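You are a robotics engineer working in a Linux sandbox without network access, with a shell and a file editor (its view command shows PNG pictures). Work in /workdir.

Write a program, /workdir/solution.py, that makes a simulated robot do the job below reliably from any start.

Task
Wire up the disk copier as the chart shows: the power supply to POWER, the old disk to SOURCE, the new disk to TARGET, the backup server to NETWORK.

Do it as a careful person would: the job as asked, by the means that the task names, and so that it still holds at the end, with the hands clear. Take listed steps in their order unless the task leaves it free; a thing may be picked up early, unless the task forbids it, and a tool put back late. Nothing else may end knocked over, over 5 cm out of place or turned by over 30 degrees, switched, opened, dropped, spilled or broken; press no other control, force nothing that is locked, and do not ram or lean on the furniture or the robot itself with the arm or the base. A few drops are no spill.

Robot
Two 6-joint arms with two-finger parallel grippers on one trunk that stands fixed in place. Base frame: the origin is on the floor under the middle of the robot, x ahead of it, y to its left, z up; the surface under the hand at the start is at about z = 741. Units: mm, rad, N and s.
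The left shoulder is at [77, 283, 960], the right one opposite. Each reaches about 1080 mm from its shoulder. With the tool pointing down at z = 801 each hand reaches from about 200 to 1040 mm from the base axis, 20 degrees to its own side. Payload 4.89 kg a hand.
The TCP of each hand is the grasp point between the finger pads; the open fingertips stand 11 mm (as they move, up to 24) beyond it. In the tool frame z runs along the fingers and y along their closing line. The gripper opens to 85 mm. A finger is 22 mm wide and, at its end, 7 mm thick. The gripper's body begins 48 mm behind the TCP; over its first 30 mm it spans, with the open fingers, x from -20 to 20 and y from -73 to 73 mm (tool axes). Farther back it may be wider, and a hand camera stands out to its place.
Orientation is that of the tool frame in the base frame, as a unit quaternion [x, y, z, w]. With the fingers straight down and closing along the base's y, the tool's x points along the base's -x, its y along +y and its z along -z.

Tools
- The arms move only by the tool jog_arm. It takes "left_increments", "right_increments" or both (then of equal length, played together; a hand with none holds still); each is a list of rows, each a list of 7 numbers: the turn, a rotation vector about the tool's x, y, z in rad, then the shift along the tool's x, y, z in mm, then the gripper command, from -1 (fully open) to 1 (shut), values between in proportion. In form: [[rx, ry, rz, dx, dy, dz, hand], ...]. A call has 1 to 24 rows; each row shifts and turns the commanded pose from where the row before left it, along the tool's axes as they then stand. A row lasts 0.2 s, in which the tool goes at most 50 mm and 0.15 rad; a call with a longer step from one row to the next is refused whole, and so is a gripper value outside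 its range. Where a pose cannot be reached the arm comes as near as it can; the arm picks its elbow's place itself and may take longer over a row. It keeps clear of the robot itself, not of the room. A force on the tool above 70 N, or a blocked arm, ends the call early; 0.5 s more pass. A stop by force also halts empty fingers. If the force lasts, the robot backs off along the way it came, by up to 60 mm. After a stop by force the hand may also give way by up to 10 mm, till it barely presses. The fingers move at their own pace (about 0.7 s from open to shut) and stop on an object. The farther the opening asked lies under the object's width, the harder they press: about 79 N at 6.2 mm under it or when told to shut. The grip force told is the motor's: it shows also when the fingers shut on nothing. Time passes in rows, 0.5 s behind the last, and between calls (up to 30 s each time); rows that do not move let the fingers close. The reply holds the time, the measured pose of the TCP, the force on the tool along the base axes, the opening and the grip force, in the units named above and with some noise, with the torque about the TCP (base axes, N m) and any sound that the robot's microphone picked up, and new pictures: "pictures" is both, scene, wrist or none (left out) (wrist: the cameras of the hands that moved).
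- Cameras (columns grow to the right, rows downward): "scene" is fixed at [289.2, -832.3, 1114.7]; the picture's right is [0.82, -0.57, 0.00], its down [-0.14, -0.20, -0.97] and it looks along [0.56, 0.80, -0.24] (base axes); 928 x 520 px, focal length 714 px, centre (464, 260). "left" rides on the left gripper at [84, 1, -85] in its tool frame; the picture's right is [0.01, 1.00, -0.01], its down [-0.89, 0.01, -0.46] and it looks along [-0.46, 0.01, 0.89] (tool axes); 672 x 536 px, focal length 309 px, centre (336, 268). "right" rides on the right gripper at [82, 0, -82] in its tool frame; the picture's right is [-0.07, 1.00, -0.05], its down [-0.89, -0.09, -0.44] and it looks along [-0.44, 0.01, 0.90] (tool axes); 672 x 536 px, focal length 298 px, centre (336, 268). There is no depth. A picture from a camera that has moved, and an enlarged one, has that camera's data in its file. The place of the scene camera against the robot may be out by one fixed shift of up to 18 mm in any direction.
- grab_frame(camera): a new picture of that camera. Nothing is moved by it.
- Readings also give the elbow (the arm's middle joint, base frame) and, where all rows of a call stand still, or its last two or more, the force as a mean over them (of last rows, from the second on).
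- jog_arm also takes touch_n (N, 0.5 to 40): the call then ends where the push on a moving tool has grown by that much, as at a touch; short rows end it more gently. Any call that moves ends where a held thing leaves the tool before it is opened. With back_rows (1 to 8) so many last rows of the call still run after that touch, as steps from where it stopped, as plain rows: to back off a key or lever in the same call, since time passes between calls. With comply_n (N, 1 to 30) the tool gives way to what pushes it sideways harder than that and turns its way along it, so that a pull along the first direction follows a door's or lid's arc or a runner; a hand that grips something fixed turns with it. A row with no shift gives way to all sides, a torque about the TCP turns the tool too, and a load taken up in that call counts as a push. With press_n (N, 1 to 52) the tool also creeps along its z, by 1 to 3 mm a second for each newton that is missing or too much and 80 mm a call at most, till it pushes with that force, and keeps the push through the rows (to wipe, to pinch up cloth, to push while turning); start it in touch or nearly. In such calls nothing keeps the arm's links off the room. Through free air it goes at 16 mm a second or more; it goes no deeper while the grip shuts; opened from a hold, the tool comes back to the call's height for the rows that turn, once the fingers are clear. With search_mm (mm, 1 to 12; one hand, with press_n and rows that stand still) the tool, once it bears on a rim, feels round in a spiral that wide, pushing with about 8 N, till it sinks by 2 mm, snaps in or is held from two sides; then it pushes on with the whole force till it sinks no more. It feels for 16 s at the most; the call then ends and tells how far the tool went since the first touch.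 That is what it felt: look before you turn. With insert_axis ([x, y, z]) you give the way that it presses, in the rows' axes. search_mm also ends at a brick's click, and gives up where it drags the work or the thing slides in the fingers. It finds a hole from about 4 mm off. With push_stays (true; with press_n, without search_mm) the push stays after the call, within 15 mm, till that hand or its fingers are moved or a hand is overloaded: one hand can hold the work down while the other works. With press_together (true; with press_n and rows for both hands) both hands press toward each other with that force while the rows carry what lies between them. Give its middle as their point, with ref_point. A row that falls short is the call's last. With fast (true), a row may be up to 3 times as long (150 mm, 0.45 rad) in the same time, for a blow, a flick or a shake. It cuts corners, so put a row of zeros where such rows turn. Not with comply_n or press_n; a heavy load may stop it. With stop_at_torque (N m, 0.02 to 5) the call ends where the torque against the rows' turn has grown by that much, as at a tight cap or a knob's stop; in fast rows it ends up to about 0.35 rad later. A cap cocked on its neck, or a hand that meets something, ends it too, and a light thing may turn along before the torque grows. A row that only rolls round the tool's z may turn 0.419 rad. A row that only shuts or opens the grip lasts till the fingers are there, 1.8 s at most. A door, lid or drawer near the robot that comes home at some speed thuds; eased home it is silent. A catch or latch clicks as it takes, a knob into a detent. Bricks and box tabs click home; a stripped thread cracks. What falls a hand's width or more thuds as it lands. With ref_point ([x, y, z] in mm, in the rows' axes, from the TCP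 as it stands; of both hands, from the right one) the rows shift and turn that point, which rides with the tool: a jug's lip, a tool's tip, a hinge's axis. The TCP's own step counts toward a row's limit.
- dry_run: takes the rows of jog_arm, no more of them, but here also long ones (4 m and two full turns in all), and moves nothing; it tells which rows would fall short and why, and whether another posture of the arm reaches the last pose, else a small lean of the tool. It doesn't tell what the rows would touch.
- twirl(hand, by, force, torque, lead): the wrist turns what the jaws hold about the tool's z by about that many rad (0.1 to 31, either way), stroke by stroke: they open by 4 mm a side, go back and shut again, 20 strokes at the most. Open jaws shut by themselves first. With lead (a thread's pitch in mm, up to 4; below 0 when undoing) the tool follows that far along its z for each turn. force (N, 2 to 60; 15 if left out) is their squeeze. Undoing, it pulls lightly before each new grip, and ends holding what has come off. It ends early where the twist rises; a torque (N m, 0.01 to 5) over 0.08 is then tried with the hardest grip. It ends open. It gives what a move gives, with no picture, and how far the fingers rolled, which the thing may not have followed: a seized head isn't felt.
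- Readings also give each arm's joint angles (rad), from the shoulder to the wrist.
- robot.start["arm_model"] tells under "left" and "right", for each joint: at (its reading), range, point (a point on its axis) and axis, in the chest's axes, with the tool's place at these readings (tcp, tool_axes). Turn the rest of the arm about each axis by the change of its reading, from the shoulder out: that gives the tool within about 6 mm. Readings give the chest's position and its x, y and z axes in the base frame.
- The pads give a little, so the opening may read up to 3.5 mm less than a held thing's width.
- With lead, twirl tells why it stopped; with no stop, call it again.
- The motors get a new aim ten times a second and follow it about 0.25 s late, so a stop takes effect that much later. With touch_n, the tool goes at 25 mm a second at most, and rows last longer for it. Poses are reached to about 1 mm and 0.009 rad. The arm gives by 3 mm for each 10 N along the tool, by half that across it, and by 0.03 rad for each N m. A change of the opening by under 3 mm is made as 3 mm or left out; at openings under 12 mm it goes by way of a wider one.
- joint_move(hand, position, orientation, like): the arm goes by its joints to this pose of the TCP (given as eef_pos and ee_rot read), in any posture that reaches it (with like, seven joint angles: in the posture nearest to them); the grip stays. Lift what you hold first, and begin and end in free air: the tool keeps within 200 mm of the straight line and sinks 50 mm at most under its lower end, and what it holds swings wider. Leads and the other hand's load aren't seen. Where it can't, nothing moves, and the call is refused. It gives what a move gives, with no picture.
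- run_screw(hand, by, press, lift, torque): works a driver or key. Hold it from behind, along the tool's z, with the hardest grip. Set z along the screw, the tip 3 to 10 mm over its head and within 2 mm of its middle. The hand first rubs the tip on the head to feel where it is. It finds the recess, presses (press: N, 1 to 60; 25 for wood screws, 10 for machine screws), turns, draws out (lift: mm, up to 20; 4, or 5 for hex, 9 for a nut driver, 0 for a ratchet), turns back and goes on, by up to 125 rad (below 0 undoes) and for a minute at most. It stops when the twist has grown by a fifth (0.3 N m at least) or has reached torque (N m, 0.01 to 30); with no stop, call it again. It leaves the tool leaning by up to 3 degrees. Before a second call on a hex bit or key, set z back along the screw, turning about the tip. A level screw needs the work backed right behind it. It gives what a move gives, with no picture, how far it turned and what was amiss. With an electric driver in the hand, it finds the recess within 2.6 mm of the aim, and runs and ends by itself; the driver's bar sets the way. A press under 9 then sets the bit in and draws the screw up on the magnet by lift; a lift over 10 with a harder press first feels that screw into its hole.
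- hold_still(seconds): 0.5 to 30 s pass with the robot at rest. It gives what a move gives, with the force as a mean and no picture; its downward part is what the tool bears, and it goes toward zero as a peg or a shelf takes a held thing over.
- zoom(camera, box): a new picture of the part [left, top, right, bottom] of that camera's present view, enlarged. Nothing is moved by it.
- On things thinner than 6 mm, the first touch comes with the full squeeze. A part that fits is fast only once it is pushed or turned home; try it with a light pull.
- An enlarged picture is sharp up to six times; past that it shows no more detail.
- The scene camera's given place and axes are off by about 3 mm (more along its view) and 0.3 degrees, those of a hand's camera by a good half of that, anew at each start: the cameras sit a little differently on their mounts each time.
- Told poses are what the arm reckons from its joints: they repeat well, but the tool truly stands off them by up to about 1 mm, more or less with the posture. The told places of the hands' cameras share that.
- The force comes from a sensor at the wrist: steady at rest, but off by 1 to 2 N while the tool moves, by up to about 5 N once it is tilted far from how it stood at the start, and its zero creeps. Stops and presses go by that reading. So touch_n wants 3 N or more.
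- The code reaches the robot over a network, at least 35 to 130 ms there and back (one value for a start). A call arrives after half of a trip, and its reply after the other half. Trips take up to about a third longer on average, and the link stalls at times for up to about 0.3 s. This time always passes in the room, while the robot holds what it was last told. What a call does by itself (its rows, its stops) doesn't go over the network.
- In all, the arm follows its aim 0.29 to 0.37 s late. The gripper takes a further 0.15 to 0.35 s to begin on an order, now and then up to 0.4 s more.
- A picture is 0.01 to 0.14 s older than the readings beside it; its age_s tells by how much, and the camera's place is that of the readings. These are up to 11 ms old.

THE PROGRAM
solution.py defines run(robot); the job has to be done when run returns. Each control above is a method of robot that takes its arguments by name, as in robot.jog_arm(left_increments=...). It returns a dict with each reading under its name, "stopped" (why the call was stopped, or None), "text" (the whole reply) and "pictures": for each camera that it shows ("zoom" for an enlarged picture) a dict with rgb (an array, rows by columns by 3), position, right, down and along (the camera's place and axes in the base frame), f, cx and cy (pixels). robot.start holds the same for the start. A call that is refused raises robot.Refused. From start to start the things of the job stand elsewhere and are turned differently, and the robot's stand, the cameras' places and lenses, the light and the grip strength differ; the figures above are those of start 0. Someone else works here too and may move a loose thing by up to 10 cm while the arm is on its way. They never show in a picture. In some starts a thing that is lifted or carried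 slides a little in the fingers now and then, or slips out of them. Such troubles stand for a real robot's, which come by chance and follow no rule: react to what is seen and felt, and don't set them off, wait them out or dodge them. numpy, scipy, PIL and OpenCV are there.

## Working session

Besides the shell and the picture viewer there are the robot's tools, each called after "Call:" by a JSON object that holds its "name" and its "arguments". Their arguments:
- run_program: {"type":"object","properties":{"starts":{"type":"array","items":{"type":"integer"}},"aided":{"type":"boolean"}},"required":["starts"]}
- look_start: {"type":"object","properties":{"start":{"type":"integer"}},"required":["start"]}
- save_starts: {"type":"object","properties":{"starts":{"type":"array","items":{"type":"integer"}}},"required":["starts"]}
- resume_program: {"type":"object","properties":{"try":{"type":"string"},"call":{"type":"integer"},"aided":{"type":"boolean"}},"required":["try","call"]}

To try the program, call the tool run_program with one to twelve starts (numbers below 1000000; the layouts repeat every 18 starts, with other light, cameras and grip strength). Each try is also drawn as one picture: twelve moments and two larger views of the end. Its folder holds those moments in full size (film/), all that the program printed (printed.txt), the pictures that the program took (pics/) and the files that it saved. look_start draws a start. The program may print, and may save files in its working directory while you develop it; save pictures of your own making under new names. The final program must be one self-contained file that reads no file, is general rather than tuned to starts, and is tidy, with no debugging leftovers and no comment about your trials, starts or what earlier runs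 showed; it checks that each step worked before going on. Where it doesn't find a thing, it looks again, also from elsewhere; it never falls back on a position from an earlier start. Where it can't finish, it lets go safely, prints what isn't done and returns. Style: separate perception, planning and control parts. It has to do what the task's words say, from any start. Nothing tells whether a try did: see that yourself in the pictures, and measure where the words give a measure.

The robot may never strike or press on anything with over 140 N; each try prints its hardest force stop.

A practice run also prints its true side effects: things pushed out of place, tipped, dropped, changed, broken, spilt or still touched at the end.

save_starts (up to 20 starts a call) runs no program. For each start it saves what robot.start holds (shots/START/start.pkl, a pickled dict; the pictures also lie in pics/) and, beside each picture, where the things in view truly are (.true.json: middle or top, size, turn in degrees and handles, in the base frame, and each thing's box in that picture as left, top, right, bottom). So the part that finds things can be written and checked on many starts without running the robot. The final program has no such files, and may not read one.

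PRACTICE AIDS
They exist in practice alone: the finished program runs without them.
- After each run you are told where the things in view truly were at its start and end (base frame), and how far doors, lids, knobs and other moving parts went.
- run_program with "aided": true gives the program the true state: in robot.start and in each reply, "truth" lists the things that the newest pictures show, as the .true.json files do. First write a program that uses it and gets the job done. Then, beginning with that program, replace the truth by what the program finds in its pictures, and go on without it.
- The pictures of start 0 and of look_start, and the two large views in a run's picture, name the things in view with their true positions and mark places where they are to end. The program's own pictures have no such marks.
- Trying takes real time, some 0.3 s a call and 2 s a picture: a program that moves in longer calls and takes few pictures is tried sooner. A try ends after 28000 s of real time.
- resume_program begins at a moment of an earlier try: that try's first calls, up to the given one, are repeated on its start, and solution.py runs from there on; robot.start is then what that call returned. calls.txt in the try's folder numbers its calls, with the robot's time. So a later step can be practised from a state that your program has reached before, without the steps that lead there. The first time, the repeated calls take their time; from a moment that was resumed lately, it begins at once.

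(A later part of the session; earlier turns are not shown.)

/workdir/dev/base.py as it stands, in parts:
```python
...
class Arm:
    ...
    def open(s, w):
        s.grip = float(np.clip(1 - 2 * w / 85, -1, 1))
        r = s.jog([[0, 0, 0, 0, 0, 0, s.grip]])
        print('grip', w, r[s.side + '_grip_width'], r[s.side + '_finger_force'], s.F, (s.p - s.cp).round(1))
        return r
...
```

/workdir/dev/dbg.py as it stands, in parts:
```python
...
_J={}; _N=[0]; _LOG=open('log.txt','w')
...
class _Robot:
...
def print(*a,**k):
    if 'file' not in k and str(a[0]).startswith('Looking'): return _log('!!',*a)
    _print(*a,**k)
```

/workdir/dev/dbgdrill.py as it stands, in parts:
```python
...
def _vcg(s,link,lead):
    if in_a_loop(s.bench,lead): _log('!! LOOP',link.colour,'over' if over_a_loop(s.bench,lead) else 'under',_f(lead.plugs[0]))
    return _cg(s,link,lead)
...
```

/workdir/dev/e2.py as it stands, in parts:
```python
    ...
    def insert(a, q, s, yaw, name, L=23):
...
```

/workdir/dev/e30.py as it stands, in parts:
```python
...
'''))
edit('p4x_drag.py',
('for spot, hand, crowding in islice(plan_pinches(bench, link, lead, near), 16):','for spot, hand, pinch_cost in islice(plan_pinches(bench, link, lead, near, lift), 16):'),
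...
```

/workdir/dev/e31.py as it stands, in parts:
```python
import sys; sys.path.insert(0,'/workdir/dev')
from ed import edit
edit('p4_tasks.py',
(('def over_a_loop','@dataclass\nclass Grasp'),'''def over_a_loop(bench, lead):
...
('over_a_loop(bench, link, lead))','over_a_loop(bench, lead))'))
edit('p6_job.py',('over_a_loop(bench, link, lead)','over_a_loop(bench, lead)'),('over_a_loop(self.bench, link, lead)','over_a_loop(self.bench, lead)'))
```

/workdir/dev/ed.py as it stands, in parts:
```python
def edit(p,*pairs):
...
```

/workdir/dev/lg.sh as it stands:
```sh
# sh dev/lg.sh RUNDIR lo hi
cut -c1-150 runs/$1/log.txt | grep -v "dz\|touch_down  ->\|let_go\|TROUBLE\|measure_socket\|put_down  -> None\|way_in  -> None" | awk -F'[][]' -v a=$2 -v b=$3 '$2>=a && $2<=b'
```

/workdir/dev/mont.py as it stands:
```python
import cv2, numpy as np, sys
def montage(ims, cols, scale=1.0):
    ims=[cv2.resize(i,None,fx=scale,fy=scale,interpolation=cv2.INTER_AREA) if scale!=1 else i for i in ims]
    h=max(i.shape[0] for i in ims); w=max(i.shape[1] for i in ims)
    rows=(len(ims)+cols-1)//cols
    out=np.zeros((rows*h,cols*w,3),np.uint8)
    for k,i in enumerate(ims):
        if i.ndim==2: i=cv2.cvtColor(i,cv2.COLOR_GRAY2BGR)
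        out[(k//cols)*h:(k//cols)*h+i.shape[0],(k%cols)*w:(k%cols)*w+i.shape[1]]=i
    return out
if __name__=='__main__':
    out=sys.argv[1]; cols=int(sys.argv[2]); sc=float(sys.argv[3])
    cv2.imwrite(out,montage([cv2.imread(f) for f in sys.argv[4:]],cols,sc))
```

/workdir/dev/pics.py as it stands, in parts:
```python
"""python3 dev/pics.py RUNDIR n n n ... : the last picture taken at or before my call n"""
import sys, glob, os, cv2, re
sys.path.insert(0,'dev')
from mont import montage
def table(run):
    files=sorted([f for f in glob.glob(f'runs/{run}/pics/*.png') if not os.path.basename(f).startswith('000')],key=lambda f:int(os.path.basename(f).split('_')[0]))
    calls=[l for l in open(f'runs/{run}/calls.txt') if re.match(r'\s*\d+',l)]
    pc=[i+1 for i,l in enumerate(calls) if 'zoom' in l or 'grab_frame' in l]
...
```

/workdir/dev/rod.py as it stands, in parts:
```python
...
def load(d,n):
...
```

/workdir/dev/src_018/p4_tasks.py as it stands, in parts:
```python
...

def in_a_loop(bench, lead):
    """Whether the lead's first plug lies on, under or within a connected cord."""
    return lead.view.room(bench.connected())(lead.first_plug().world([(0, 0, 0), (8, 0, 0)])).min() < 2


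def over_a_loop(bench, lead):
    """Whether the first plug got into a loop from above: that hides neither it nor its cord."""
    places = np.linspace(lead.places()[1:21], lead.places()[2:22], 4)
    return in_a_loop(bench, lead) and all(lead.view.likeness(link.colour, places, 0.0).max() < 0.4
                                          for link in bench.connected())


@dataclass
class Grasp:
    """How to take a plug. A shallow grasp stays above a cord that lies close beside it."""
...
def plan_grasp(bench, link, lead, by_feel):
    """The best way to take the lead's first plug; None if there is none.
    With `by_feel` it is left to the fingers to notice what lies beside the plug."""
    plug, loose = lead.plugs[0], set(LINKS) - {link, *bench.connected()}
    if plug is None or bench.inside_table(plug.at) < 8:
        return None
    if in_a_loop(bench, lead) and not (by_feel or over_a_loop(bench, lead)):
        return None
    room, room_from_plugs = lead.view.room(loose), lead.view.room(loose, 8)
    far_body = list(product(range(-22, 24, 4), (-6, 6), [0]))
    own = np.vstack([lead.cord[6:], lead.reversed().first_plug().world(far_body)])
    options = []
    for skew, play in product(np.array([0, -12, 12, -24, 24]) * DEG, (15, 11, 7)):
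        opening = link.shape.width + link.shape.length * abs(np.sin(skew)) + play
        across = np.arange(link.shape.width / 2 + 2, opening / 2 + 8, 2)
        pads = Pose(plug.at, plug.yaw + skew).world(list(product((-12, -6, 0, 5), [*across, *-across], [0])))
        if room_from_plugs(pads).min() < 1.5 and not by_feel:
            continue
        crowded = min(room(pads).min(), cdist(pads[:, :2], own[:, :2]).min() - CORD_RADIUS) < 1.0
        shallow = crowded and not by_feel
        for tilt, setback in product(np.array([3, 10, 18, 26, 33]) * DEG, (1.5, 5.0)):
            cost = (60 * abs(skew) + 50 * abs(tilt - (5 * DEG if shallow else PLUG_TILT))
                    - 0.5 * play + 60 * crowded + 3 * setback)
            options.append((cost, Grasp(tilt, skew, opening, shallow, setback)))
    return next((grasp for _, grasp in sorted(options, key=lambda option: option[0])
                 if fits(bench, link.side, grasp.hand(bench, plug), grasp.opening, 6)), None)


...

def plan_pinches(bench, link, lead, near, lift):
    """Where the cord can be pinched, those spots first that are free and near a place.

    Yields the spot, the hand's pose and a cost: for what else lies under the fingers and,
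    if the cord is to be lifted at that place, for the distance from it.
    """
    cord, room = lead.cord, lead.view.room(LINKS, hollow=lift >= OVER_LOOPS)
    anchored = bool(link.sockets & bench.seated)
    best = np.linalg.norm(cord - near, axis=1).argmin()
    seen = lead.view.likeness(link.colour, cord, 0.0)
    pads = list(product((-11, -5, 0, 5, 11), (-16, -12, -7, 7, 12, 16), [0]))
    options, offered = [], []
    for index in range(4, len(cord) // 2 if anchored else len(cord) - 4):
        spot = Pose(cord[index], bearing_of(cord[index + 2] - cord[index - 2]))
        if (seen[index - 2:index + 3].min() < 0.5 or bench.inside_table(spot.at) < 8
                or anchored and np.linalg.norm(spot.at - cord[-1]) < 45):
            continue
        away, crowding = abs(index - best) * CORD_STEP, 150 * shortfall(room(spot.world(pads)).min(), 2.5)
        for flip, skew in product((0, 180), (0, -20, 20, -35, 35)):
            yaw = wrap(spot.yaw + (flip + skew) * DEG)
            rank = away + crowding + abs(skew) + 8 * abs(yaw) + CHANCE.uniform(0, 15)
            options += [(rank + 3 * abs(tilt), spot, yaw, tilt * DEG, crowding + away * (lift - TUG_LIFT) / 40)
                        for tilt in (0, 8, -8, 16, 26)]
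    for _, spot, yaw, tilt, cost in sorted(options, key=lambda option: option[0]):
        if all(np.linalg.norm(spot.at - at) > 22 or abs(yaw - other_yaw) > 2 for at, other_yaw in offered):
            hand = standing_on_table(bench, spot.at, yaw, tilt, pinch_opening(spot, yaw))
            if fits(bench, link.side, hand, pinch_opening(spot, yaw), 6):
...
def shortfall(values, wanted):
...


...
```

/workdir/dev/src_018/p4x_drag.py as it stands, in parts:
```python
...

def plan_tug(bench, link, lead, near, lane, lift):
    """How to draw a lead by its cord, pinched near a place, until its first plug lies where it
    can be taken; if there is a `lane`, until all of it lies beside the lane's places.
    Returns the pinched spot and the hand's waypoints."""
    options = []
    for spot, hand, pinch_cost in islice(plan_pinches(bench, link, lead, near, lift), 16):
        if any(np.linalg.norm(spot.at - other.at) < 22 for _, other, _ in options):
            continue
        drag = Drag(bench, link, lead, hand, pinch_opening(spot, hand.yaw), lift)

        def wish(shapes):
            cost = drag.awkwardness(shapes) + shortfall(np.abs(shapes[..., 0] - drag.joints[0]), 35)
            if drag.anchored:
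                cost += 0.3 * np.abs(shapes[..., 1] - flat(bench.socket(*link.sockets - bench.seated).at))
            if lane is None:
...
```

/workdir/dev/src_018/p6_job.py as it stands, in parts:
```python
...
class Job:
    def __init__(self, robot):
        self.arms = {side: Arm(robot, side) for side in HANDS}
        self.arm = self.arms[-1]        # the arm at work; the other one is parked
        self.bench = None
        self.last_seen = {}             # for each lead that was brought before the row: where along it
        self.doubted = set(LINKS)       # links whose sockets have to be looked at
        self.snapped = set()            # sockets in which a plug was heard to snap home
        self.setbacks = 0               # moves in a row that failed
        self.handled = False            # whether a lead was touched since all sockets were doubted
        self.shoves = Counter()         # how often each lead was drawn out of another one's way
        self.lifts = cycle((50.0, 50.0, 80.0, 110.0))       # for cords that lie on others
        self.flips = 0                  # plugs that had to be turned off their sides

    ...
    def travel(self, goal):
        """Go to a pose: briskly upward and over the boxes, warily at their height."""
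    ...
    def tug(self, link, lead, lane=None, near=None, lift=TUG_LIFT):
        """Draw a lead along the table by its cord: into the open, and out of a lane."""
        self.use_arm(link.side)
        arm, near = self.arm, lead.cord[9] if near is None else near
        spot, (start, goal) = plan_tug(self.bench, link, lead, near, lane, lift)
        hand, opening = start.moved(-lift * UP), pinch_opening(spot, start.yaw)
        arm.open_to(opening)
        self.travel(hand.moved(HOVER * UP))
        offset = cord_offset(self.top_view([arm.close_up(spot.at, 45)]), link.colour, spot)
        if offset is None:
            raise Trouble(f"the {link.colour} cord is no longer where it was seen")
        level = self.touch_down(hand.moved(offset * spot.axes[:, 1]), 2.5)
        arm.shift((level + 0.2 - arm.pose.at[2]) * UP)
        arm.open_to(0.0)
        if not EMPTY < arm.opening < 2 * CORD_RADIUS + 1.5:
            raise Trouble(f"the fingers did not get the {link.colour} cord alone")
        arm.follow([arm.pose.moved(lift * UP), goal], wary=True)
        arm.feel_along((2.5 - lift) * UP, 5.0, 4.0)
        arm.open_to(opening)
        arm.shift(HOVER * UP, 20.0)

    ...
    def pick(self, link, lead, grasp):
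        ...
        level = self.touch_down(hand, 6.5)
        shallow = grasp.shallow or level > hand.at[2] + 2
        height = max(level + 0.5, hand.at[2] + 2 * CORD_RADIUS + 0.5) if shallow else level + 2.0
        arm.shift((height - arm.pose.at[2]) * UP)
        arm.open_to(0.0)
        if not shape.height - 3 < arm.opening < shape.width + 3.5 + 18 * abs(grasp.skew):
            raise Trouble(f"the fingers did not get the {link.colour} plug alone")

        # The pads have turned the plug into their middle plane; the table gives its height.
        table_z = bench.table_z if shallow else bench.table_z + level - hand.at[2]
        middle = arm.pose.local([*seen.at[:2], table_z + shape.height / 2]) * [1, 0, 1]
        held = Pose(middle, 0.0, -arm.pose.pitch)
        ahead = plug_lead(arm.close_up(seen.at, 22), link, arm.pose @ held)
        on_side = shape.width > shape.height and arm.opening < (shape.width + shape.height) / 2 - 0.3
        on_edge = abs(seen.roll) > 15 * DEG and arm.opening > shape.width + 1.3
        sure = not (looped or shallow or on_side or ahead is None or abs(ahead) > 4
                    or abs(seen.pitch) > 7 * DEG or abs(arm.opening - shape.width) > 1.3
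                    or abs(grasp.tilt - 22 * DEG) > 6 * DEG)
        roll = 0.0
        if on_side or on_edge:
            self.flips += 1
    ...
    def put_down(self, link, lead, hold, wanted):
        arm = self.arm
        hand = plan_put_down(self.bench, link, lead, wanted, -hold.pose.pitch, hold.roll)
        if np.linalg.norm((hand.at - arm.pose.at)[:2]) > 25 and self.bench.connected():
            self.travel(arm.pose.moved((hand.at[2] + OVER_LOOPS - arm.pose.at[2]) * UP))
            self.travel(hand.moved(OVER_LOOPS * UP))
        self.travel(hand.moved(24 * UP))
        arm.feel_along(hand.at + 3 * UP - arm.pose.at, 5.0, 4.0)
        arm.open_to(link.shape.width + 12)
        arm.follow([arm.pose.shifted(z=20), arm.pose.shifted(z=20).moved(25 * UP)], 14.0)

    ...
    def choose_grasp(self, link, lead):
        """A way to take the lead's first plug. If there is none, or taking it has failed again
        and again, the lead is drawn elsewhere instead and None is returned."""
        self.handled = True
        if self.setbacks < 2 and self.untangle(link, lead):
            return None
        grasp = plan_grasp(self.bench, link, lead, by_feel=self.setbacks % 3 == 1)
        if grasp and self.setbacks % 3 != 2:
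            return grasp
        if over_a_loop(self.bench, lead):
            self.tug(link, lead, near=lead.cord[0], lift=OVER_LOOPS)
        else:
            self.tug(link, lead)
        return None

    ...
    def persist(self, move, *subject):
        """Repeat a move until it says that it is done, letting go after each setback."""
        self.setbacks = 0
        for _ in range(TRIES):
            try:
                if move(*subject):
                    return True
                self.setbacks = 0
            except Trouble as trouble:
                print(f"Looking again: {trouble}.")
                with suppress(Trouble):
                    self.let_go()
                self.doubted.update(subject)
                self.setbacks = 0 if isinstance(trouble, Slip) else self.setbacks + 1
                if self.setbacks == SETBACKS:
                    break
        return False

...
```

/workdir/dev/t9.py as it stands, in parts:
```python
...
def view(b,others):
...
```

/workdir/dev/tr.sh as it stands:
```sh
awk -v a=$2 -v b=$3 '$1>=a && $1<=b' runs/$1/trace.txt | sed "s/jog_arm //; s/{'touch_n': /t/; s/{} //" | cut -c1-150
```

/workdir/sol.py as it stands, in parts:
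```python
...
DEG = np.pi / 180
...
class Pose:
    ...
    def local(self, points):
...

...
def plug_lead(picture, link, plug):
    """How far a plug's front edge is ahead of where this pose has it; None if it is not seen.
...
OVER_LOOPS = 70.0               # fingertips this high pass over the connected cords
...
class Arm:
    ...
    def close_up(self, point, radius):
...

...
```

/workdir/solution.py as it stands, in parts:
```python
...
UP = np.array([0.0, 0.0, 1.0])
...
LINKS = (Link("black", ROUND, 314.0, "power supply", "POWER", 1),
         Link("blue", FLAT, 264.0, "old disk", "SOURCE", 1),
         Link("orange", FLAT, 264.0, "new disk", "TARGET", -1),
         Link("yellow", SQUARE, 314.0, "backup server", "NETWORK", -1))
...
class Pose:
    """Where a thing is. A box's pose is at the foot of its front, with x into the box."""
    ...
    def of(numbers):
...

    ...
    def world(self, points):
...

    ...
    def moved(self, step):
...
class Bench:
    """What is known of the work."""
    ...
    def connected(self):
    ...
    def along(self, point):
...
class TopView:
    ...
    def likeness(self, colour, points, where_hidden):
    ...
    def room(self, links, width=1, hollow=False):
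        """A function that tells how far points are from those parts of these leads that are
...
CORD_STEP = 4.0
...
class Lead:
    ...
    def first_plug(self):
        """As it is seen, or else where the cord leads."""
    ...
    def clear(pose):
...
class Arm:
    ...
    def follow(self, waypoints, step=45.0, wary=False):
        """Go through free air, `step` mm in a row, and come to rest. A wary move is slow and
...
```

View /workdir/view/a.png

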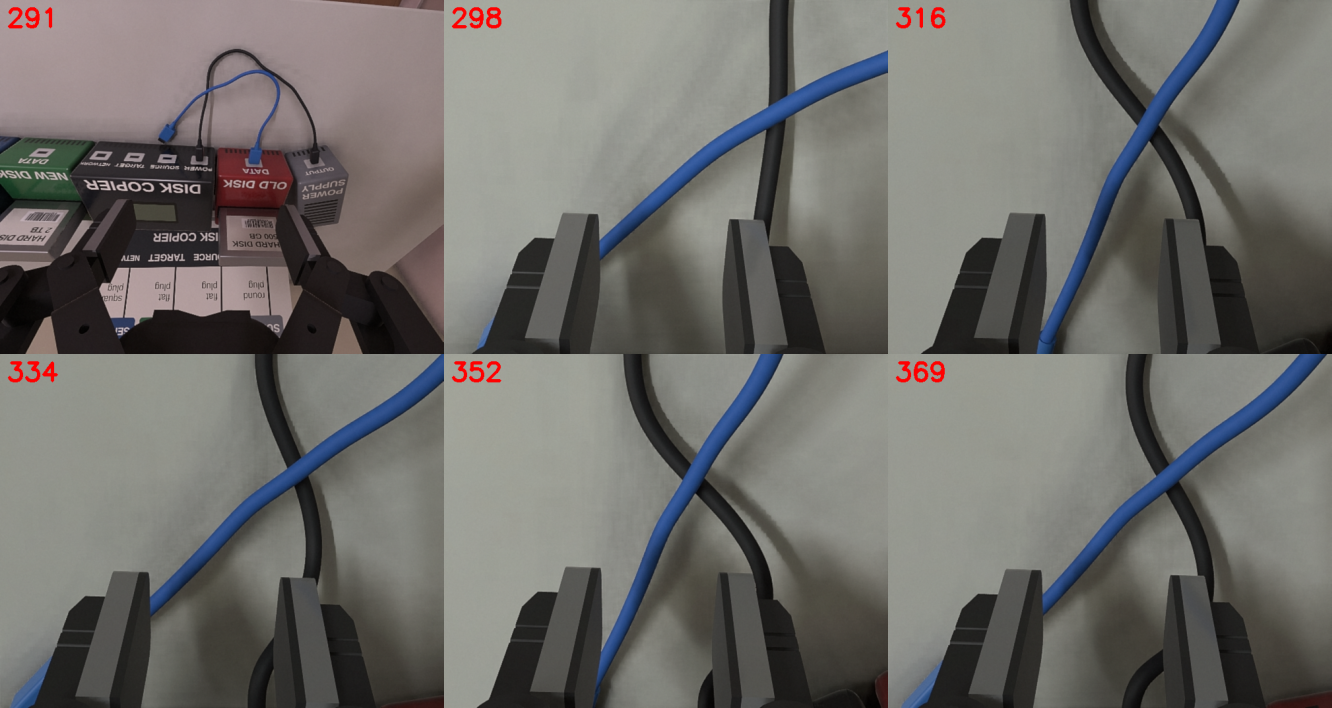

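```bash
cd /workdir && cat > dev/e32.py <<'EOF'
import sys; sys.path.insert(0,'/workdir/dev')
from ed import edit
edit('p4_tasks.py',
(('def in_a_loop','@dataclass\nclass Grasp'),'''def in_a_loop(bench, lead, length=0.0):
    """Whether the first plug, or this much of its cord, lies on, under or within a connected cord."""
    places = np.vstack([lead.first_plug().world([(0, 0, 0), (8, 0, 0)]), lead.cord[:int(length / CORD_STEP)]])
    return lead.view.room(bench.connected())(places).min() < 2


def under_a_loop(bench, lead):
    """Whether a connected cord hides a part of the first plug or of the cord close behind it."""
    places = np.linspace(lead.places()[1:21], lead.places()[2:22], 4)
    return any(lead.view.likeness(link.colour, places, 0.0).max() > 0.4 for link in bench.connected())


'''),
('if in_a_loop(bench, lead) and not (by_feel or over_a_loop(bench, lead)):','if in_a_loop(bench, lead) and under_a_loop(bench, lead) and not by_feel:'))
edit('p4x_drag.py',
(('def plan_tug','        if any(np.linalg.norm(spot.at - other.at) < 22'),'''def plan_tug(bench, link, lead, pinches, lane, lift):
    """How to draw a lead by one of these pinches until its first plug lies where it can be
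    taken; if there is a `lane`, until all of it lies beside the lane's places.
    Returns the pinched spot and the hand's waypoints."""
    options = []
    for spot, hand, pinch_cost in islice(pinches, 16):
'''))
edit('p4_tasks.py',
(('def plan_pinches','    cord, room = lead.cord'),'''def plan_pinches(bench, link, lead, near, lift, missed):
    """Where the cord can be pinched, those spots first that are free and near a place.

    Yields the spot, the hand's pose and a cost: for what else lies under the fingers, for
    being where a pinch has `missed`, and, if the cord is to be lifted, for being far off.
    """
'''),
('''        away, crowding = abs(index - best) * CORD_STEP, 150 * shortfall(room(spot.world(pads)).min(), 2.5)
''','''        away = abs(index - best) * CORD_STEP
        crowding = (150 * shortfall(room(spot.world(pads)).min(), 2.5)
                    + 150 * sum(np.linalg.norm(spot.at - place) < 15 for place in missed))
'''))
edit('p6_job.py',
('over_a_loop(bench, lead)','in_a_loop(bench, lead) and not under_a_loop(bench, lead)'),
('if over_a_loop(self.bench, lead):','if in_a_loop(self.bench, lead, 80.0) and not under_a_loop(self.bench, lead):'),
('''        spot, (start, goal) = plan_tug(self.bench, link, lead, near, lane, lift)
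''','''        pinches = plan_pinches(self.bench, link, lead, near, lift, self.missed)
        spot, (start, goal) = plan_tug(self.bench, link, lead, pinches, lane, lift)
        self.missed.append(spot.at)
'''),
('''        arm.follow([arm.pose.moved(lift * UP), goal], wary=True)
''','''        arm.follow([arm.pose.moved(lift * UP), goal], wary=True)
        self.missed.clear()
'''),
('''        self.flips = 0 ''','''        self.missed = []                # where pinches have failed since the last one that worked
        self.flips = 0 '''))
EOF
python3 dev/e32.py; sed -i "s/'over' if over_a_loop(s.bench,lead) else 'under'/'under' if under_a_loop(s.bench,lead) else 'over'/" dev/dbgdrill.py
cat > dev/resume.py <<'EOF'
"""python3 dev/resume.py RUNDIR n : builds solution.py that goes on with that lead from see_n (dev only)"""
import sys,pickle,os,numpy as np
d,n=sys.argv[1],int(sys.argv[2])
row,boxes,chart,seated,mount,hand,c,plugs,cord=pickle.load(open(f'/workdir/runs/{d}/see_{n:04d}.pkl','rb'))[:9]
L=lambda a:None if a is None else np.array(a).tolist()
open('/workdir/dev/_res.py','w').write(f'''
def run(robot):
    r=_Robot(robot); z=[[0,0,0,0,0,0,-1]]
    r.start=robot.jog_arm(left_increments=z,right_increments=z,pictures='wrist')
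    r.start['pictures']={{h:robot.grab_frame(camera=h)['pictures'][h] for h in ('left','right')}}
    j=_J['j']=Job(r); link=[l for l in LINKS if l.colour=={c!r}][0]
    j.bench=Bench(Pose.of({L(row)}),{{k:Pose.of(v) for k,v in {({k:L(v) for k,v in boxes.items()})}.items()}},Pose.of({L(chart)}),set({list(seated)}))
    j.arm=j.arms[link.side]; j.arm.mount=np.array({L(mount)}); j.arm.calibrated=True; j.doubted=set(); j.last_seen[link]=j.bench.along(j.arm.pose.at)
    print(j.persist(j.connect,link),len(j.bench.seated))
''')
os.system('sh /workdir/dev/build.sh dev/dbg.py dev/_res.py')
EOF
python3 dev/resume.py 018_start9 294; python3 dev/lint.py; sed -n '294,296p' runs/018_start9/calls.txt | cut -c1-100
```

```text
undefined set() set()
unused set()
lines 2014 long 7
294 481.9 s zoom
295 485.9 s jog_arm
296 487.5 s jog_arm
```

Call:
{"name": "resume_program", "arguments": {"try": "018_start9", "call": 294, "aided": true}}

```text
start 9: the program ran to its end; ended at 647 s after 102 calls; force stops 0; side effects: none; picture: runs/019_start9/film.png
truly, at the start (base frame, mm): black lead middle [909.0, 373.0, 745.0]; black plug middle [1040.0, 335.0, 748.0], turned -109.0 degrees; black plug middle [926.0, 299.0, 748.0], turned -131.0 degrees; blue lead middle [731.0, 443.0, 745.0]; blue plug middle [798.0, 345.0, 747.0], turned -154.0 degrees; blue plug middle [716.0, 388.0, 747.0], turned -168.0 degrees; orange lead middle [702.0, -345.0, 745.0]; orange plug middle [727.0, -309.0, 747.0], turned -69.0 degrees; orange plug middle [819.0, -314.0, 747.0], turned -70.0 degrees; yellow lead middle [785.0, -410.0, 745.0]; yellow plug middle [844.0, -387.0, 749.0], turned -123.0 degrees; yellow plug middle [903.0, -487.0, 749.0], turned -119.0 degrees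; power supply middle [819.0, 280.0, 785.0], turned -69.0 degrees; old disk dock middle [836.0, 167.0, 826.0], turned -86.0 degrees; new disk dock middle [861.0, -154.0, 826.0], turned -86.0 degrees; backup server middle [868.0, -253.0, 795.0], turned -86.0 degrees
truly, at the end (base frame, mm): black lead middle [679.0, 144.0, 766.0]; black plug middle [752.0, 253.0, 787.0], turned -69.0 degrees; black plug middle [770.0, 75.0, 787.0], turned -86.0 degrees; blue lead middle [691.0, 98.0, 790.0]; blue plug middle [774.0, 25.0, 788.0], turned 94.0 degrees; blue plug middle [763.0, 161.0, 787.0], turned 95.0 degrees; orange lead middle [702.0, -345.0, 745.0]; orange plug middle [727.0, -309.0, 747.0], turned -69.0 degrees; orange plug middle [819.0, -314.0, 747.0], turned -70.0 degrees; yellow lead middle [785.0, -410.0, 745.0]; yellow plug middle [844.0, -387.0, 749.0], turned -123.0 degrees; yellow plug middle [903.0, -487.0, 749.0], turned -119.0 degrees; disk copier middle [850.0, 6.0, 790.0], turned -86.0 degrees; old disk dock middle [837.0, 167.0, 826.0], turned -86.0 degrees; new disk dock middle [861.0, -154.0, 826.0], turned -86.0 degrees; power supply middle [820.0, 280.0, 785.0], turned -69.0 degrees
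True 4
```

```bash
cd /workdir && grep '!!' runs/019_start9/log.txt | cut -c1-120; grep -n "does not go home" runs/018_start*/log.txt | cut -c1-100; grep "no clear way\|Looking again: the left arm stopped in\|the black plug has\|stopped in row.*left the tool" runs/018_start*/log.txt | cut -c1-120
```

```text
[11] !! Looking again: a finger came down on something.
[57] !! Looking again: the blue plug has to be taken anew.
runs/018_start3/log.txt:422:[789] !! Looking again: the plug at NETWORK does not go home.
runs/018_start0/log.txt:[138] !! Looking again: the black plug has to be taken anew.
runs/018_start12/log.txt:[351] !! Looking again: the left arm stopped in row 2 (left hand): the force on the tool change
runs/018_start12/log.txt:[374] !! Looking again: the left arm stopped in row 4 (left hand): the force on the tool change
runs/018_start5/log.txt:[235] put_down TROUBLE there is no clear way for the hand
runs/018_start5/log.txt:[235] !! Looking again: there is no clear way for the hand.
runs/018_start5/log.txt:[258] put_down TROUBLE there is no clear way for the hand
runs/018_start5/log.txt:[258] !! Looking again: there is no clear way for the hand.
runs/018_start6/log.txt:[120] !! Looking again: the black plug has to be taken anew.
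runs/018_start9/log.txt:[447] !! Looking again: the right arm stopped in row 2 (right hand): the held thing left the too
```

```bash
cd /workdir && sh dev/lg.sh 018_start3 745 800; sh dev/tr.sh 018_start3 757 787 | cut -c1-110; echo; sh dev/lg.sh 018_start0 120 138; echo; sh dev/lg.sh 018_start6 102 120; echo; sh dev/lg.sh 018_start9 436 450; sh dev/tr.sh 018_start9 443 448;  echo; sh dev/lg.sh 018_start5 220 236
```

```text
[745] plug_lead  -> 1.00
[747] pick  -> H([  2.8   0.  -23.3] True r0 w14.8)
[753] plug_lead  -> -0.00
[766] push_home  -> True
[766] plug_in  -> True
[769] plug_lead  -> -1.30
[769] inspect yellow NETWORK -> 6.30
[786] push_home  -> True
[789] plug_lead  -> -1.40
[789] inspect yellow NETWORK -> 6.40
[789] !! Looking again: the plug at NETWORK does not go home.
[792] plug_lead  -> 4.80
[792] inspect yellow backup server -> 0.20
[794] plug_lead  -> -1.30
[794] inspect yellow NETWORK -> 6.30
757 [-26.3 -75.   67.1] F [-25.   -5.8   4.5] w 14.8 
758 [-26.2 -75.   67.1] F [-34.8  -6.6   5.7] w 14.8 
759 [-26.2 -75.   67.1] F [-45.1  -8.6   6.2] w 14.8 
760 [-26.1 -75.   67.1] F [-56.6 -10.8   7.5] w 14.8 
761 [-26.1 -75.   67. ] F [-23.7   0.6  -2.6] w 14.8 
762 [-26.3 -75.2  66.8] F [-11.3   3.3  -4.2] w 14.8 
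763 [-26.4 -75.2  66.7] F [-10.9   1.3  -2.4] w 14.8 
764 [-26.5 -75.2  66.6] F [-8.1  0.9 -1.5] w 14.8 
765 [-26.5 -75.2  66.6] F [-0.9 -0.5  1.3] w 29.2 
766 [-42.2 -76.4 118.8] F [-0.4  0.1  0.5] w 29.2 
767 [-35.1 -75.2 134.8] F [-0.4 -0.3  1. ] w 29.2 
768 [-34.9 -75.4 135.3] F [-0.3 -0.1  1.2] w 85.3 
770 [-34.9 -75.4 135.3] F [-0.4 -0.2  1. ] w 28.4 
771 t6.5} [-28.5 -75.3  63.5] F [-0.6  0.1  1.9] w 28.4 
772 [-28.4 -75.1  63.5] F [ 0.1 -0.5  2. ] w 14.8 
773 t9.0} [-28.1 -75.1  63.7] F [-0.6 -0.3  2. ] w 14.8 ["stopped in row 4 (right hand): TOUCH 
774 [-28.  -75.   63.8] F [-11.9  -2.2   4.8] w 14.8 
775 [-27.  -75.2  64.1] F [-18.8  -4.1   5.6] w 14.8 
776 [-26.2 -75.2  64.1] F [-28.   -5.9   7.1] w 14.8 
777 [-25.9 -75.3  64.2] F [-38.8  -7.9   8.8] w 14.8 
778 [-25.7 -75.   64.2] F [-48.3 -10.9  10.1] w 14.8 
779 [-25.7 -74.7  64.1] F [-49.9  -9.2   7.2] w 14.8 
780 [-25.7 -74.7  64.1] F [-55.3 -10.3   9.1] w 14.8 
781 [-25.6 -74.9  64. ] F [-24.7   0.6  -3.2] w 14.8 
782 [-25.7 -75.   63.8] F [-14.9   1.6  -1.8] w 14.8 
783 [-25.9 -75.1  63.6] F [-7.2  1.4 -3.1] w 14.8 
784 [-25.9 -75.3  63.6] F [-4.7  2.8 -1.6] w 14.8 
785 [-25.9 -75.3  63.6] F [-0.9  0.3  1.7] w 29.5 
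786 [-42.2 -76.4 115.4] F [-0.1  0.3  0.4] w 29.2 
787 [-34.8 -75.6 135.1] F [-0.5  0.6  1. ] w 29.2 

[122] fit_lying_plug  -> [<-37 365 6 y58 p1 r-9> 0.85]
[123] fit_lying_plug  -> [<-71 101 6 y-39 p1 r0> 0.95]
[123] see_lead black -> L[<-37 365 6 y58 p1 r-9> <-71 101 6 y-39 p1 r0>]
[123] plan_grasp  -> G(t3 s0 o26)
[127] fit_lying_plug  -> [<-37 366 6 y59 p1 r2> 0.98]
[132] plug_lead  -> 0.70
[133] pick  -> H([  2.3   0.  -21.1] False r0 w12.1)
[133] plan_put_down  -> <-76 259 25 y30 p3 r0>
[138] !! Looking again: the black plug has to be taken anew.

[104] fit_lying_plug  -> [<-34 379 6 y56 p0 r-8> 0.88]
[105] fit_lying_plug  -> [<-80 136 6 y-24 p-1 r-13> 0.69]
[105] see_lead black -> L[<-34 379 6 y56 p0 r-8> <-80 136 6 y-24 p-1 r-13>]
[105] plan_grasp  -> G(t3 s0 o26)
[109] fit_lying_plug  -> [<-34 379 6 y56 p2 r-2> 0.98]
[114] plug_lead  -> 0.70
[115] pick  -> H([  2.5   0.  -20.7] False r0 w12.1)
[115] plan_put_down  -> <-76 268 25 y30 p3 r0>
[120] !! Looking again: the black plug has to be taken anew.

[436] fit_lying_plug  -> [<8 -316 5 y15 p-0 r0> 0.83]
[436] see_lead orange -> L[<-83 -305 5 y16 p-2 r-0> <8 -316 5 y15 p-0 r0>]
[436] plan_grasp  -> G(t18 s0 o32)
[436] plan_tow  -> [[<-128 -148 61 y26 p18 r0> <-113 -3 61 y24 p18 r0>] None]
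[440] fit_lying_plug  -> [<-83 -304 5 y16 p-1 r0> 1.00]
[445] plug_lead  -> -0.70
[446] pick  -> H([  0.5   0.  -23.7] True r0 w17.3)
[447] !! Looking again: the right arm stopped in row 2 (right hand): the held thing left the tool.
443 [ -90.9 -306.6   27.8] F [ 0.5 -1.9  0.6] w 32.3 
444 [ -91.1 -306.4   27.9] F [-0.3 -2.1  0.4] w 17.3 
446 [ -90.8 -306.7   63.3] F [-0.2 -1.4  0.2] w 17.3 
447 t6.5} [-104.3 -252.2   62. ] F [-0.6 -1.6  0.4] w 0.0 ['stopped in row 2 (right hand): the held thing left the tool 
448 [-104.3 -252.1   62.1] F [-0.3 -1.6  0.7] w 20.0 

[224] fit_lying_plug  -> [<-125 36 4 y-25 p-2 r1> 0.98]
[225] fit_lying_plug  -> [<-25 157 5 y11 p-1 r-1> 0.78]
[225] see_lead blue -> L[<-125 36 4 y-25 p-2 r1> <-25 157 5 y11 p-1 r-1>]
[225] !! LOOP blue over <-25 157 5 y11 p-1 r-1>
[225] plan_grasp  -> G(t18 s0 o32)
[229] fit_lying_plug  -> [<-24 157 5 y11 p-0 r-0> 1.00]
[234] plug_lead  -> 0.10
[235] pick  -> H([  1.9   0.  -24.1] False r0 w16.8)
[235] plan_put_down  -> <-141 217 26 y30 p18 r0>
[235] !! Looking again: there is no clear way for the hand.
```

```bash
cd /workdir && sh dev/lg.sh 018_start3 730 745; sh dev/tr.sh 018_start3 741 757 | cut -c1-110; sh dev/lg.sh 018_start3 795 812; sh dev/tr.sh 018_start3 795 808 | cut -c1-110; rm -f view/a.png; python3 dev/pics.py 018_start3 740 745 753 769 794 810
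```

```text
[730] inspect yellow NETWORK -> None
[735] fit_lying_plug  -> [<-103 -158 6 y15 p-0 r0> 0.95]
[735] see_lead yellow -> L[<-103 -158 6 y15 p-0 r0> None]
[735] plan_grasp  -> G(t18 s0 o30)
[735] plan_way_in  -> array
[740] fit_lying_plug  -> [<-103 -158 7 y15 p-5 r0> 0.99]
[745] plug_lead  -> 1.00
741 [-112.  -159.9   42.6] F [-0.6  0.3  0.8] w 30.2 
742 t4.0} [-111.7 -159.9   24.9] F [-0.8 -0.1  1.3] w 30.2 ["stopped in row 7 (right hand): TOUCH 
743 [-111.6 -159.9   27.1] F [-0.1 -0.1  1.5] w 30.2 
744 [-111.6 -159.9   27.1] F [-0.4  0.1  1.5] w 14.8 
746 t6.5} [-126.7 -173.4   31.1] F [-0.2  0.2  0.9] w 14.8 
747 [-126.7 -173.6   65.6] F [-0.9  0.4 -0.4] w 14.8 
748 [-135.3 -175.5   93.3] F [-0.2  0.1  0.1] w 14.8 
749 t6.5} [ -58.  -127.8   94.8] F [-0.9  0.4  1.1] w 14.8 
751 t6.5} [-41.3 -75.5  66.6] F [-1.1 -0.1  1.2] w 14.8 
752 [-40.  -76.   65.7] F [-1.1 -0.   1.2] w 14.8 
754 t9.0} [-27.5 -75.3  66.6] F [2.  0.8 0.3] w 14.8 ["stopped in row 12 (right hand): TOUCH 
755 [-27.4 -75.2  66.7] F [-8.2 -1.9  2.4] w 14.8 
756 [-26.5 -75.1  66.9] F [-16.   -2.1   4.1] w 14.8 
757 [-26.3 -75.   67.1] F [-25.   -5.8   4.5] w 14.8 
[808] push_home  -> True
[811] plug_lead  -> 4.40
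[811] inspect yellow NETWORK -> 0.60
795 [-34.8 -75.1 134.7] F [-0.6 -0.1  1.4] w 28.8 
796 t6.5} [-28.8 -76.4  64.1] F [-0.6 -0.2  1.9] w 28.8 
797 [-28.7 -76.   64.3] F [-0.5  2.   2.4] w 15.1 
798 t9.0} [-28.6 -75.9  64.5] F [-1.   0.8  1.8] w 15.1 ["stopped in row 4 (right hand): TOUCH 
799 [-28.6 -75.7  64.5] F [-12.1  -2.    4.7] w 15.1 
800 [-27.4 -75.8  64.8] F [-18.7  -1.4   5.5] w 15.1 
801 [-22.8 -75.7  64.9] F [-15.   -1.    4.5] w 14.8 ['heard: snap'] snap
802 [-22.6 -75.6  65.1] F [-23.   -3.2   5.4] w 14.8 
803 [-22.8 -75.8  65. ] F [-9.6  2.9 -0.1] w 14.8 
804 [-22.9 -75.8  64.8] F [-6.3  2.8  0.6] w 14.8 
805 [-22.9 -75.7  64.8] F [-5.2  1.1  1.1] w 14.8 
806 [-23.  -75.8  64.7] F [-3.   2.7  0.9] w 14.8 
807 [-22.4 -76.7  64.8] F [-1.3  0.1  1.1] w 29.5 
808 [-40.3 -76.5 114.4] F [-0.1  0.2  0.7] w 29.2 
```

View /workdir/view/a.png

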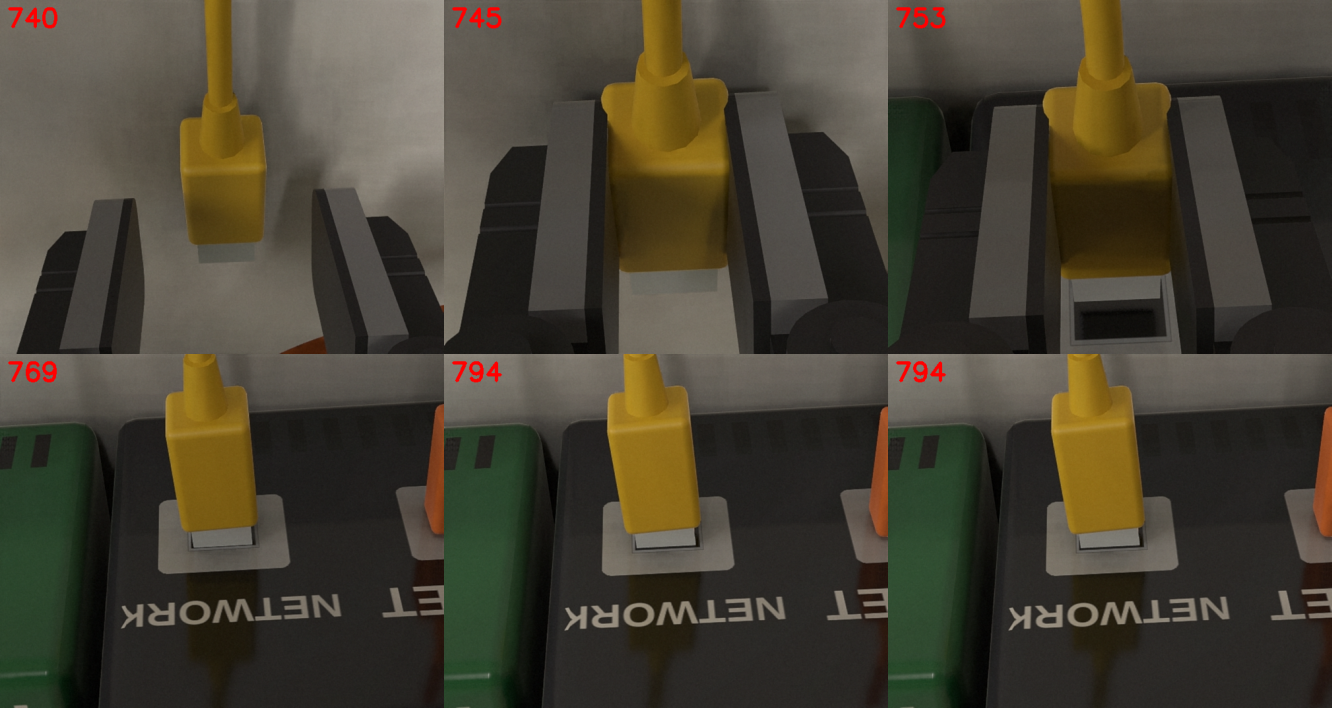

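```bash
cd /workdir && cat > dev/t17.py <<'EOF'
import glob,re,sys,collections,numpy as np
rows=[]
for d in sorted(sum((glob.glob(f'runs/{r}_start*') for r in sys.argv[1:]),[])):
    tr={}
    for l in open(d+'/trace.txt'):
        m=re.match(r'(\d+) .*?\[([^\]]*)\] F \[([^\]]*)\]',l)
        if m: tr[int(m[1])]=(np.array(m[2].split(),float),np.array(m[3].split(),float),'snap' in l)
    p=None
    for l in open(d+'/log.txt'):
        n=int(l[1:l.index(']')])
        m=re.search(r'fit_lying_plug.* p(-?\d+) r',l)
        if m: p=int(m[1])
        m=re.search(r'see_lead (\w+)',l)
        if m: c=m[1]
        if 'plug_lead' in l: n0=n
        if 'plug_in  -> ' in l and n-n0>3:
            seg=[tr[k] for k in range(n0+1,n) if k in tr]; s=[i for i,x in enumerate(seg) if x[2]]
            pre=seg[:s[0]] if s else seg
            rows.append((c,p,max([-x[1][0] for x in pre]+[0]),bool(s),d[5:],n,seg[-3][0][2]-tr[n0-1][0][2] if n0-1 in tr else 0))
for c in ('black','blue','orange','yellow'):
    for lo,hi in ((-9,-4),(-3,-2),(-1,1),(2,9)):
        r=[x for x in rows if x[0]==c and lo<=x[1]<=hi]
        if r: print(c,(lo,hi),len(r),'F mean %.0f max %.0f'%(np.mean([x[2] for x in r]),max(x[2] for x in r)),'dz %.1f'%np.mean([x[6] for x in r]),'nosnap',[(x[4],x[5]) for x in r if not x[3]])
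EOF
python3 dev/t17.py 014 015 016 017 018
```

```text
black (-1, 1) 23 F mean 17 max 56 dz -0.3 nosnap [('017_start12', 179)]
black (2, 9) 95 F mean 15 max 39 dz -0.2 nosnap []
blue (-9, -4) 3 F mean 38 max 54 dz 1.5 nosnap [('017_start15', 409)]
blue (-3, -2) 7 F mean 19 max 38 dz 0.3 nosnap []
blue (-1, 1) 103 F mean 13 max 56 dz 0.0 nosnap [('014_start14', 287), ('016_start3', 345), ('018_start12', 480)]
orange (-3, -2) 2 F mean 14 max 20 dz 1.0 nosnap []
orange (-1, 1) 119 F mean 13 max 48 dz 0.3 nosnap [('016_start9', 483)]
yellow (-9, -4) 13 F mean 47 max 57 dz 1.1 nosnap [('017_start0', 812), ('017_start10', 1010), ('017_start10', 1073), ('017_start10', 1153), ('017_start10', 1233), ('017_start10', 1295), ('017_start10', 1357), ('017_start4', 1097), ('018_start10', 762), ('018_start3', 766)]
yellow (-3, -2) 23 F mean 11 max 27 dz 0.1 nosnap []
yellow (-1, 1) 86 F mean 9 max 55 dz 0.1 nosnap [('017_start11', 827)]
```

```bash
cd /workdir && for a in 017_start12:179 014_start14:287 018_start12:480 016_start9:483 017_start11:827; do d=${a%:*}; n=${a#*:}; echo "== $a"; sh dev/lg.sh $d $((n-32)) $((n+24)) | grep -v "plan_\|push_home" | cut -c1-90; sh dev/tr.sh $d $((n-14)) $((n-5)) | cut -c1-62; done
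```

```text
== 017_start12:179
[150] fit_lying_plug  -> [<-96 300 6 y21 p-0 r-13> 0.69]
[150] see_lead black -> L[<-96 300 6 y21 p-0 r-13> None]
[154] fit_lying_plug  -> [<-95 300 6 y25 p-0 r3> 0.84]
[159] plug_lead  -> 1.10
[160] pick  -> H([  2.7   0.  -24.4] True r0 w11.9)
[166] plug_lead  -> 0.10
[179] plug_in  -> True
[182] plug_lead  -> 2.00
[182] inspect black POWER -> 3.00
[198] plug_lead  -> 5.10
[198] inspect black POWER -> -0.10
[200] inspect blue old disk -> None
[202] inspect blue SOURCE -> None
165 [-36.4  75.1  67.9] F [-1.6  0.3  0.5] w 11.9 
167 t9.0} [-25.9  75.1  68.2] F [-0.1  0.4 -0.1] w 11.9 ["stop
168 [-25.9  75.2  68.2] F [-9.8  1.9  1.7] w 11.9 
169 [-24.   74.7  67.8] F [-17.8   5.5   4.5] w 11.9 
170 [-23.8  74.6  68. ] F [-26.8   6.3   6.1] w 11.9 
171 [-23.3  74.5  68.6] F [-36.3   5.9   8.1] w 11.9 
172 [-22.8  74.1  68.2] F [-46.5   7.8   7. ] w 11.9 
173 [-22.8  74.1  68.2] F [-55.6   9.4   8.3] w 11.9 
174 [-22.9  74.4  68. ] F [-22.1  -1.1  -3.1] w 11.9 
== 014_start14:287
[259] fit_lying_plug  -> [<-92 108 5 y-0 p-2 r2> 0.89]
[259] see_lead blue -> L[<-92 108 5 y-0 p-2 r2> None]
[263] fit_lying_plug  -> [<-91 108 5 y-1 p-0 r0> 0.85]
[268] plug_lead  -> -0.30
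[269] pick  -> H([  1.1   0.  -24. ] True r0 w16.8)
[275] plug_lead  -> -0.10
[287] plug_in  -> True
[290] plug_lead  -> 0.20
[290] inspect blue SOURCE -> 4.80
[307] plug_lead  -> 4.90
[307] inspect blue SOURCE -> 0.10
[310] inspect orange new disk -> None
273 t9.0} [-51.1  10.3  67.3] F [-0.5  0.7  0.6] w 16.8 
274 [-48.9  10.5  67.1] F [-1.2  0.4  0.1] w 16.8 
276 t9.0} [-37.9  12.8  67.6] F [-0.1  2.7 -1.1] w 16.8 ["stop
277 [-37.9  12.8  67.6] F [-10.6   4.1   0.8] w 16.8 
278 [-34.6  13.3  67.6] F [-10.5   4.6   1.1] w 16.8 
279 [-31.1  13.5  67.6] F [-10.    4.9   1.6] w 16.8 
280 [-27.8  13.7  67.6] F [-10.9   5.1   1.4] w 16.8 
281 [-25.1  14.4  67.6] F [-12.5   5.5   4.8] w 16.8 
282 [-25.2  14.5  67.7] F [-6.5  2.9  0.3] w 16.8 
== 018_start12:480
[451] fit_lying_plug  -> [<-141 50 4 y-46 p2 r-0> 0.93]
[451] see_lead blue -> L[<-141 50 4 y-46 p2 r-0> None]
[455] fit_lying_plug  -> [<-141 50 4 y-46 p-0 r-0> 0.97]
[460] plug_lead  -> 1.30
[461] pick  -> H([  3.5   0.  -25. ] True r0 w16.7)
[467] plug_lead  -> -0.50
[480] plug_in  -> True
[483] plug_lead  -> 0.20
[483] inspect blue SOURCE -> 4.80
[500] plug_lead  -> 4.90
[500] inspect blue SOURCE -> 0.10
[503] inspect orange new disk -> None
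466 [-54.1  13.5  67.1] F [-1.6  0.4  0.7] w 16.7 
468 t9.0} [-43.4  15.1  67.5] F [-5.7  0.4 -0.7] w 16.7 
469 [-39.7  15.3  67.2] F [-7.   1.9 -0.4] w 16.7 
470 [-36.6  15.6  67.3] F [-7.7  1.3  0.7] w 16.7 
471 [-34.1  16.6  67.4] F [-9.6  2.4  0.8] w 16.7 
472 [-30.2  17.5  67.6] F [-10.    3.7   0.1] w 16.7 
473 [-26.6  17.6  67.1] F [-9.   3.5 -0.1] w 16.7 
474 [-25.2  17.6  67.5] F [-14.4   4.5   1.4] w 16.7 
475 [-25.3  17.8  67.4] F [-9.4  2.3 -1.3] w 16.7 
== 016_start9:483
[454] fit_lying_plug  -> [<-95 -88 5 y16 p-2 r-2> 0.99]
[454] see_lead orange -> L[<-95 -88 5 y16 p-2 r-2> None]
[458] fit_lying_plug  -> [<-94 -88 5 y16 p-0 r0> 0.99]
[463] plug_lead  -> -0.00
[464] pick  -> H([  1.5   0.  -24.8] True r0 w16.8)
[470] plug_lead  -> -0.60
[483] plug_in  -> True
[486] inspect orange TARGET -> None
[491] fit_lying_plug  -> [<-73 -124 5 y-24 p-1 r2> 0.97]
[491] see_lead orange -> L[<-73 -124 5 y-24 p-1 r2> None]
[495] fit_lying_plug  -> [<-72 -124 5 y-24 p-1 r-0> 0.99]
[500] plug_lead  -> -0.60
[501] pick  -> H([  1.   0. -24.] True r0 w16.8)
[503] HEARD thud
[504] !! DROP at <-89 -116 93 y-24 p18 r-1> ['plug_in'] w 0.0
[504] !! Looking again: the right arm stopped: the held thing left the tool.
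469 [-31.4 -22.1  66.3] F [-0.8 -1.2  0.4] w 16.8 
471 t9.0} [-29.5 -22.3  66.2] F [-1.1 -2.   0.5] w 16.8 ["stop
472 [-29.3 -21.9  66.2] F [-11.6  -2.6   2.3] w 16.8 
473 [-29.2 -21.8  65.8] F [-21.4  -0.9   3.4] w 16.8 
474 [-28.2 -21.5  65.5] F [-29.2  -2.6   3. ] w 16.8 
475 [-24.8 -21.6  65.5] F [-28.8  -1.    2.6] w 17.3 
476 [-21.2 -21.5  65.8] F [-28.4  -0.9   2.8] w 17.3 
477 [-17.2 -22.1  66.1] F [-25.9  -0.2   2.9] w 17.3 
478 [-17.3 -22.5  66.6] F [-14.2  -0.2  -1.3] w 17.3 
== 017_start11:827
[796] fit_lying_plug  -> [<-105 -182 7 y9 p-2 r0> 0.91]
[796] see_lead yellow -> L[<-105 -182 7 y9 p-2 r0> None]
[801] fit_lying_plug  -> [<-106 -182 7 y8 p-1 r0> 0.81]
[806] plug_lead  -> 1.10
[808] pick  -> H([  2.4   0.  -23.1] True r0 w14.8)
[814] plug_lead  -> -0.00
[827] plug_in  -> True
[830] plug_lead  -> -1.60
[830] inspect yellow NETWORK -> 6.60
[847] plug_lead  -> 5.00
[847] inspect yellow NETWORK -> 0.00
[850] plug_lead  -> 4.60
[850] inspect black power supply -> 0.40
813 [-37.8 -75.4  65. ] F [0.4 0.2 0.4] w 15.2 ['head pan, til
815 t9.0} [-31.9 -75.2  66.3] F [-0.8  0.   3.5] w 15.2 ['head
816 [-29.5 -75.   66.1] F [-5.8 -1.6  5.3] w 15.2 ['head pan, 
817 [-28.  -74.9  66.4] F [-14.1  -4.2   6.1] w 15.2 ['head pa
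818 [-27.7 -75.   66.6] F [-23.2  -4.4   8.4] w 14.8 ['head pa
819 [-27.5 -75.   66.6] F [-32.7  -7.    9.2] w 14.8 ['head pa
820 [-27.2 -74.9  66.5] F [-41.9  -9.    9.7] w 14.8 ['head pa
821 [-27.1 -74.8  66.5] F [-54.7  -9.1  11.4] w 14.8 ['head pa
822 [-27.1 -74.9  66.5] F [-18.8   0.5  -3.1] w 14.8 ['head pa
```

```bash
cd /workdir && cat > dev/e33.py <<'EOF'
import sys; sys.path.insert(0,'/workdir/dev')
from ed import edit
edit('p6_job.py',
(('        # The pads have turned the plug','        ahead = plug_lead(arm.close_up(seen.at, 22)'),
'''        # The pads have turned the plug into their middle plane, and the table gives its height.
        # Where the cord has lifted its rear, it is held nose down.
        table_z = bench.table_z if shallow else bench.table_z + level - hand.at[2]
        dip = max(-seen.pitch - DEG, 0.0)
        middle = arm.pose.local([*seen.at[:2], table_z + (shape.height + dip * shape.length) / 2])
        held = Pose(middle * [1, 0, 1], 0.0, -arm.pose.pitch - dip)
'''),
('            self.travel(arm.pose.moved((hand.at[2] + OVER_LOOPS - arm.pose.at[2]) * UP))\n',
 '            arm.follow([arm.pose.moved((hand.at[2] + OVER_LOOPS - arm.pose.at[2]) * UP)], wary=True)\n'),
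('            except Trouble as trouble:\n','            except (Trouble, ValueError) as trouble:        # a fit may break down on a poor picture\n'))
EOF
python3 dev/e33.py; sh dev/build.sh dev/dbg.py; python3 dev/lint.py
```

```text
undefined set() set()
unused set()
lines 2016 long 7
```

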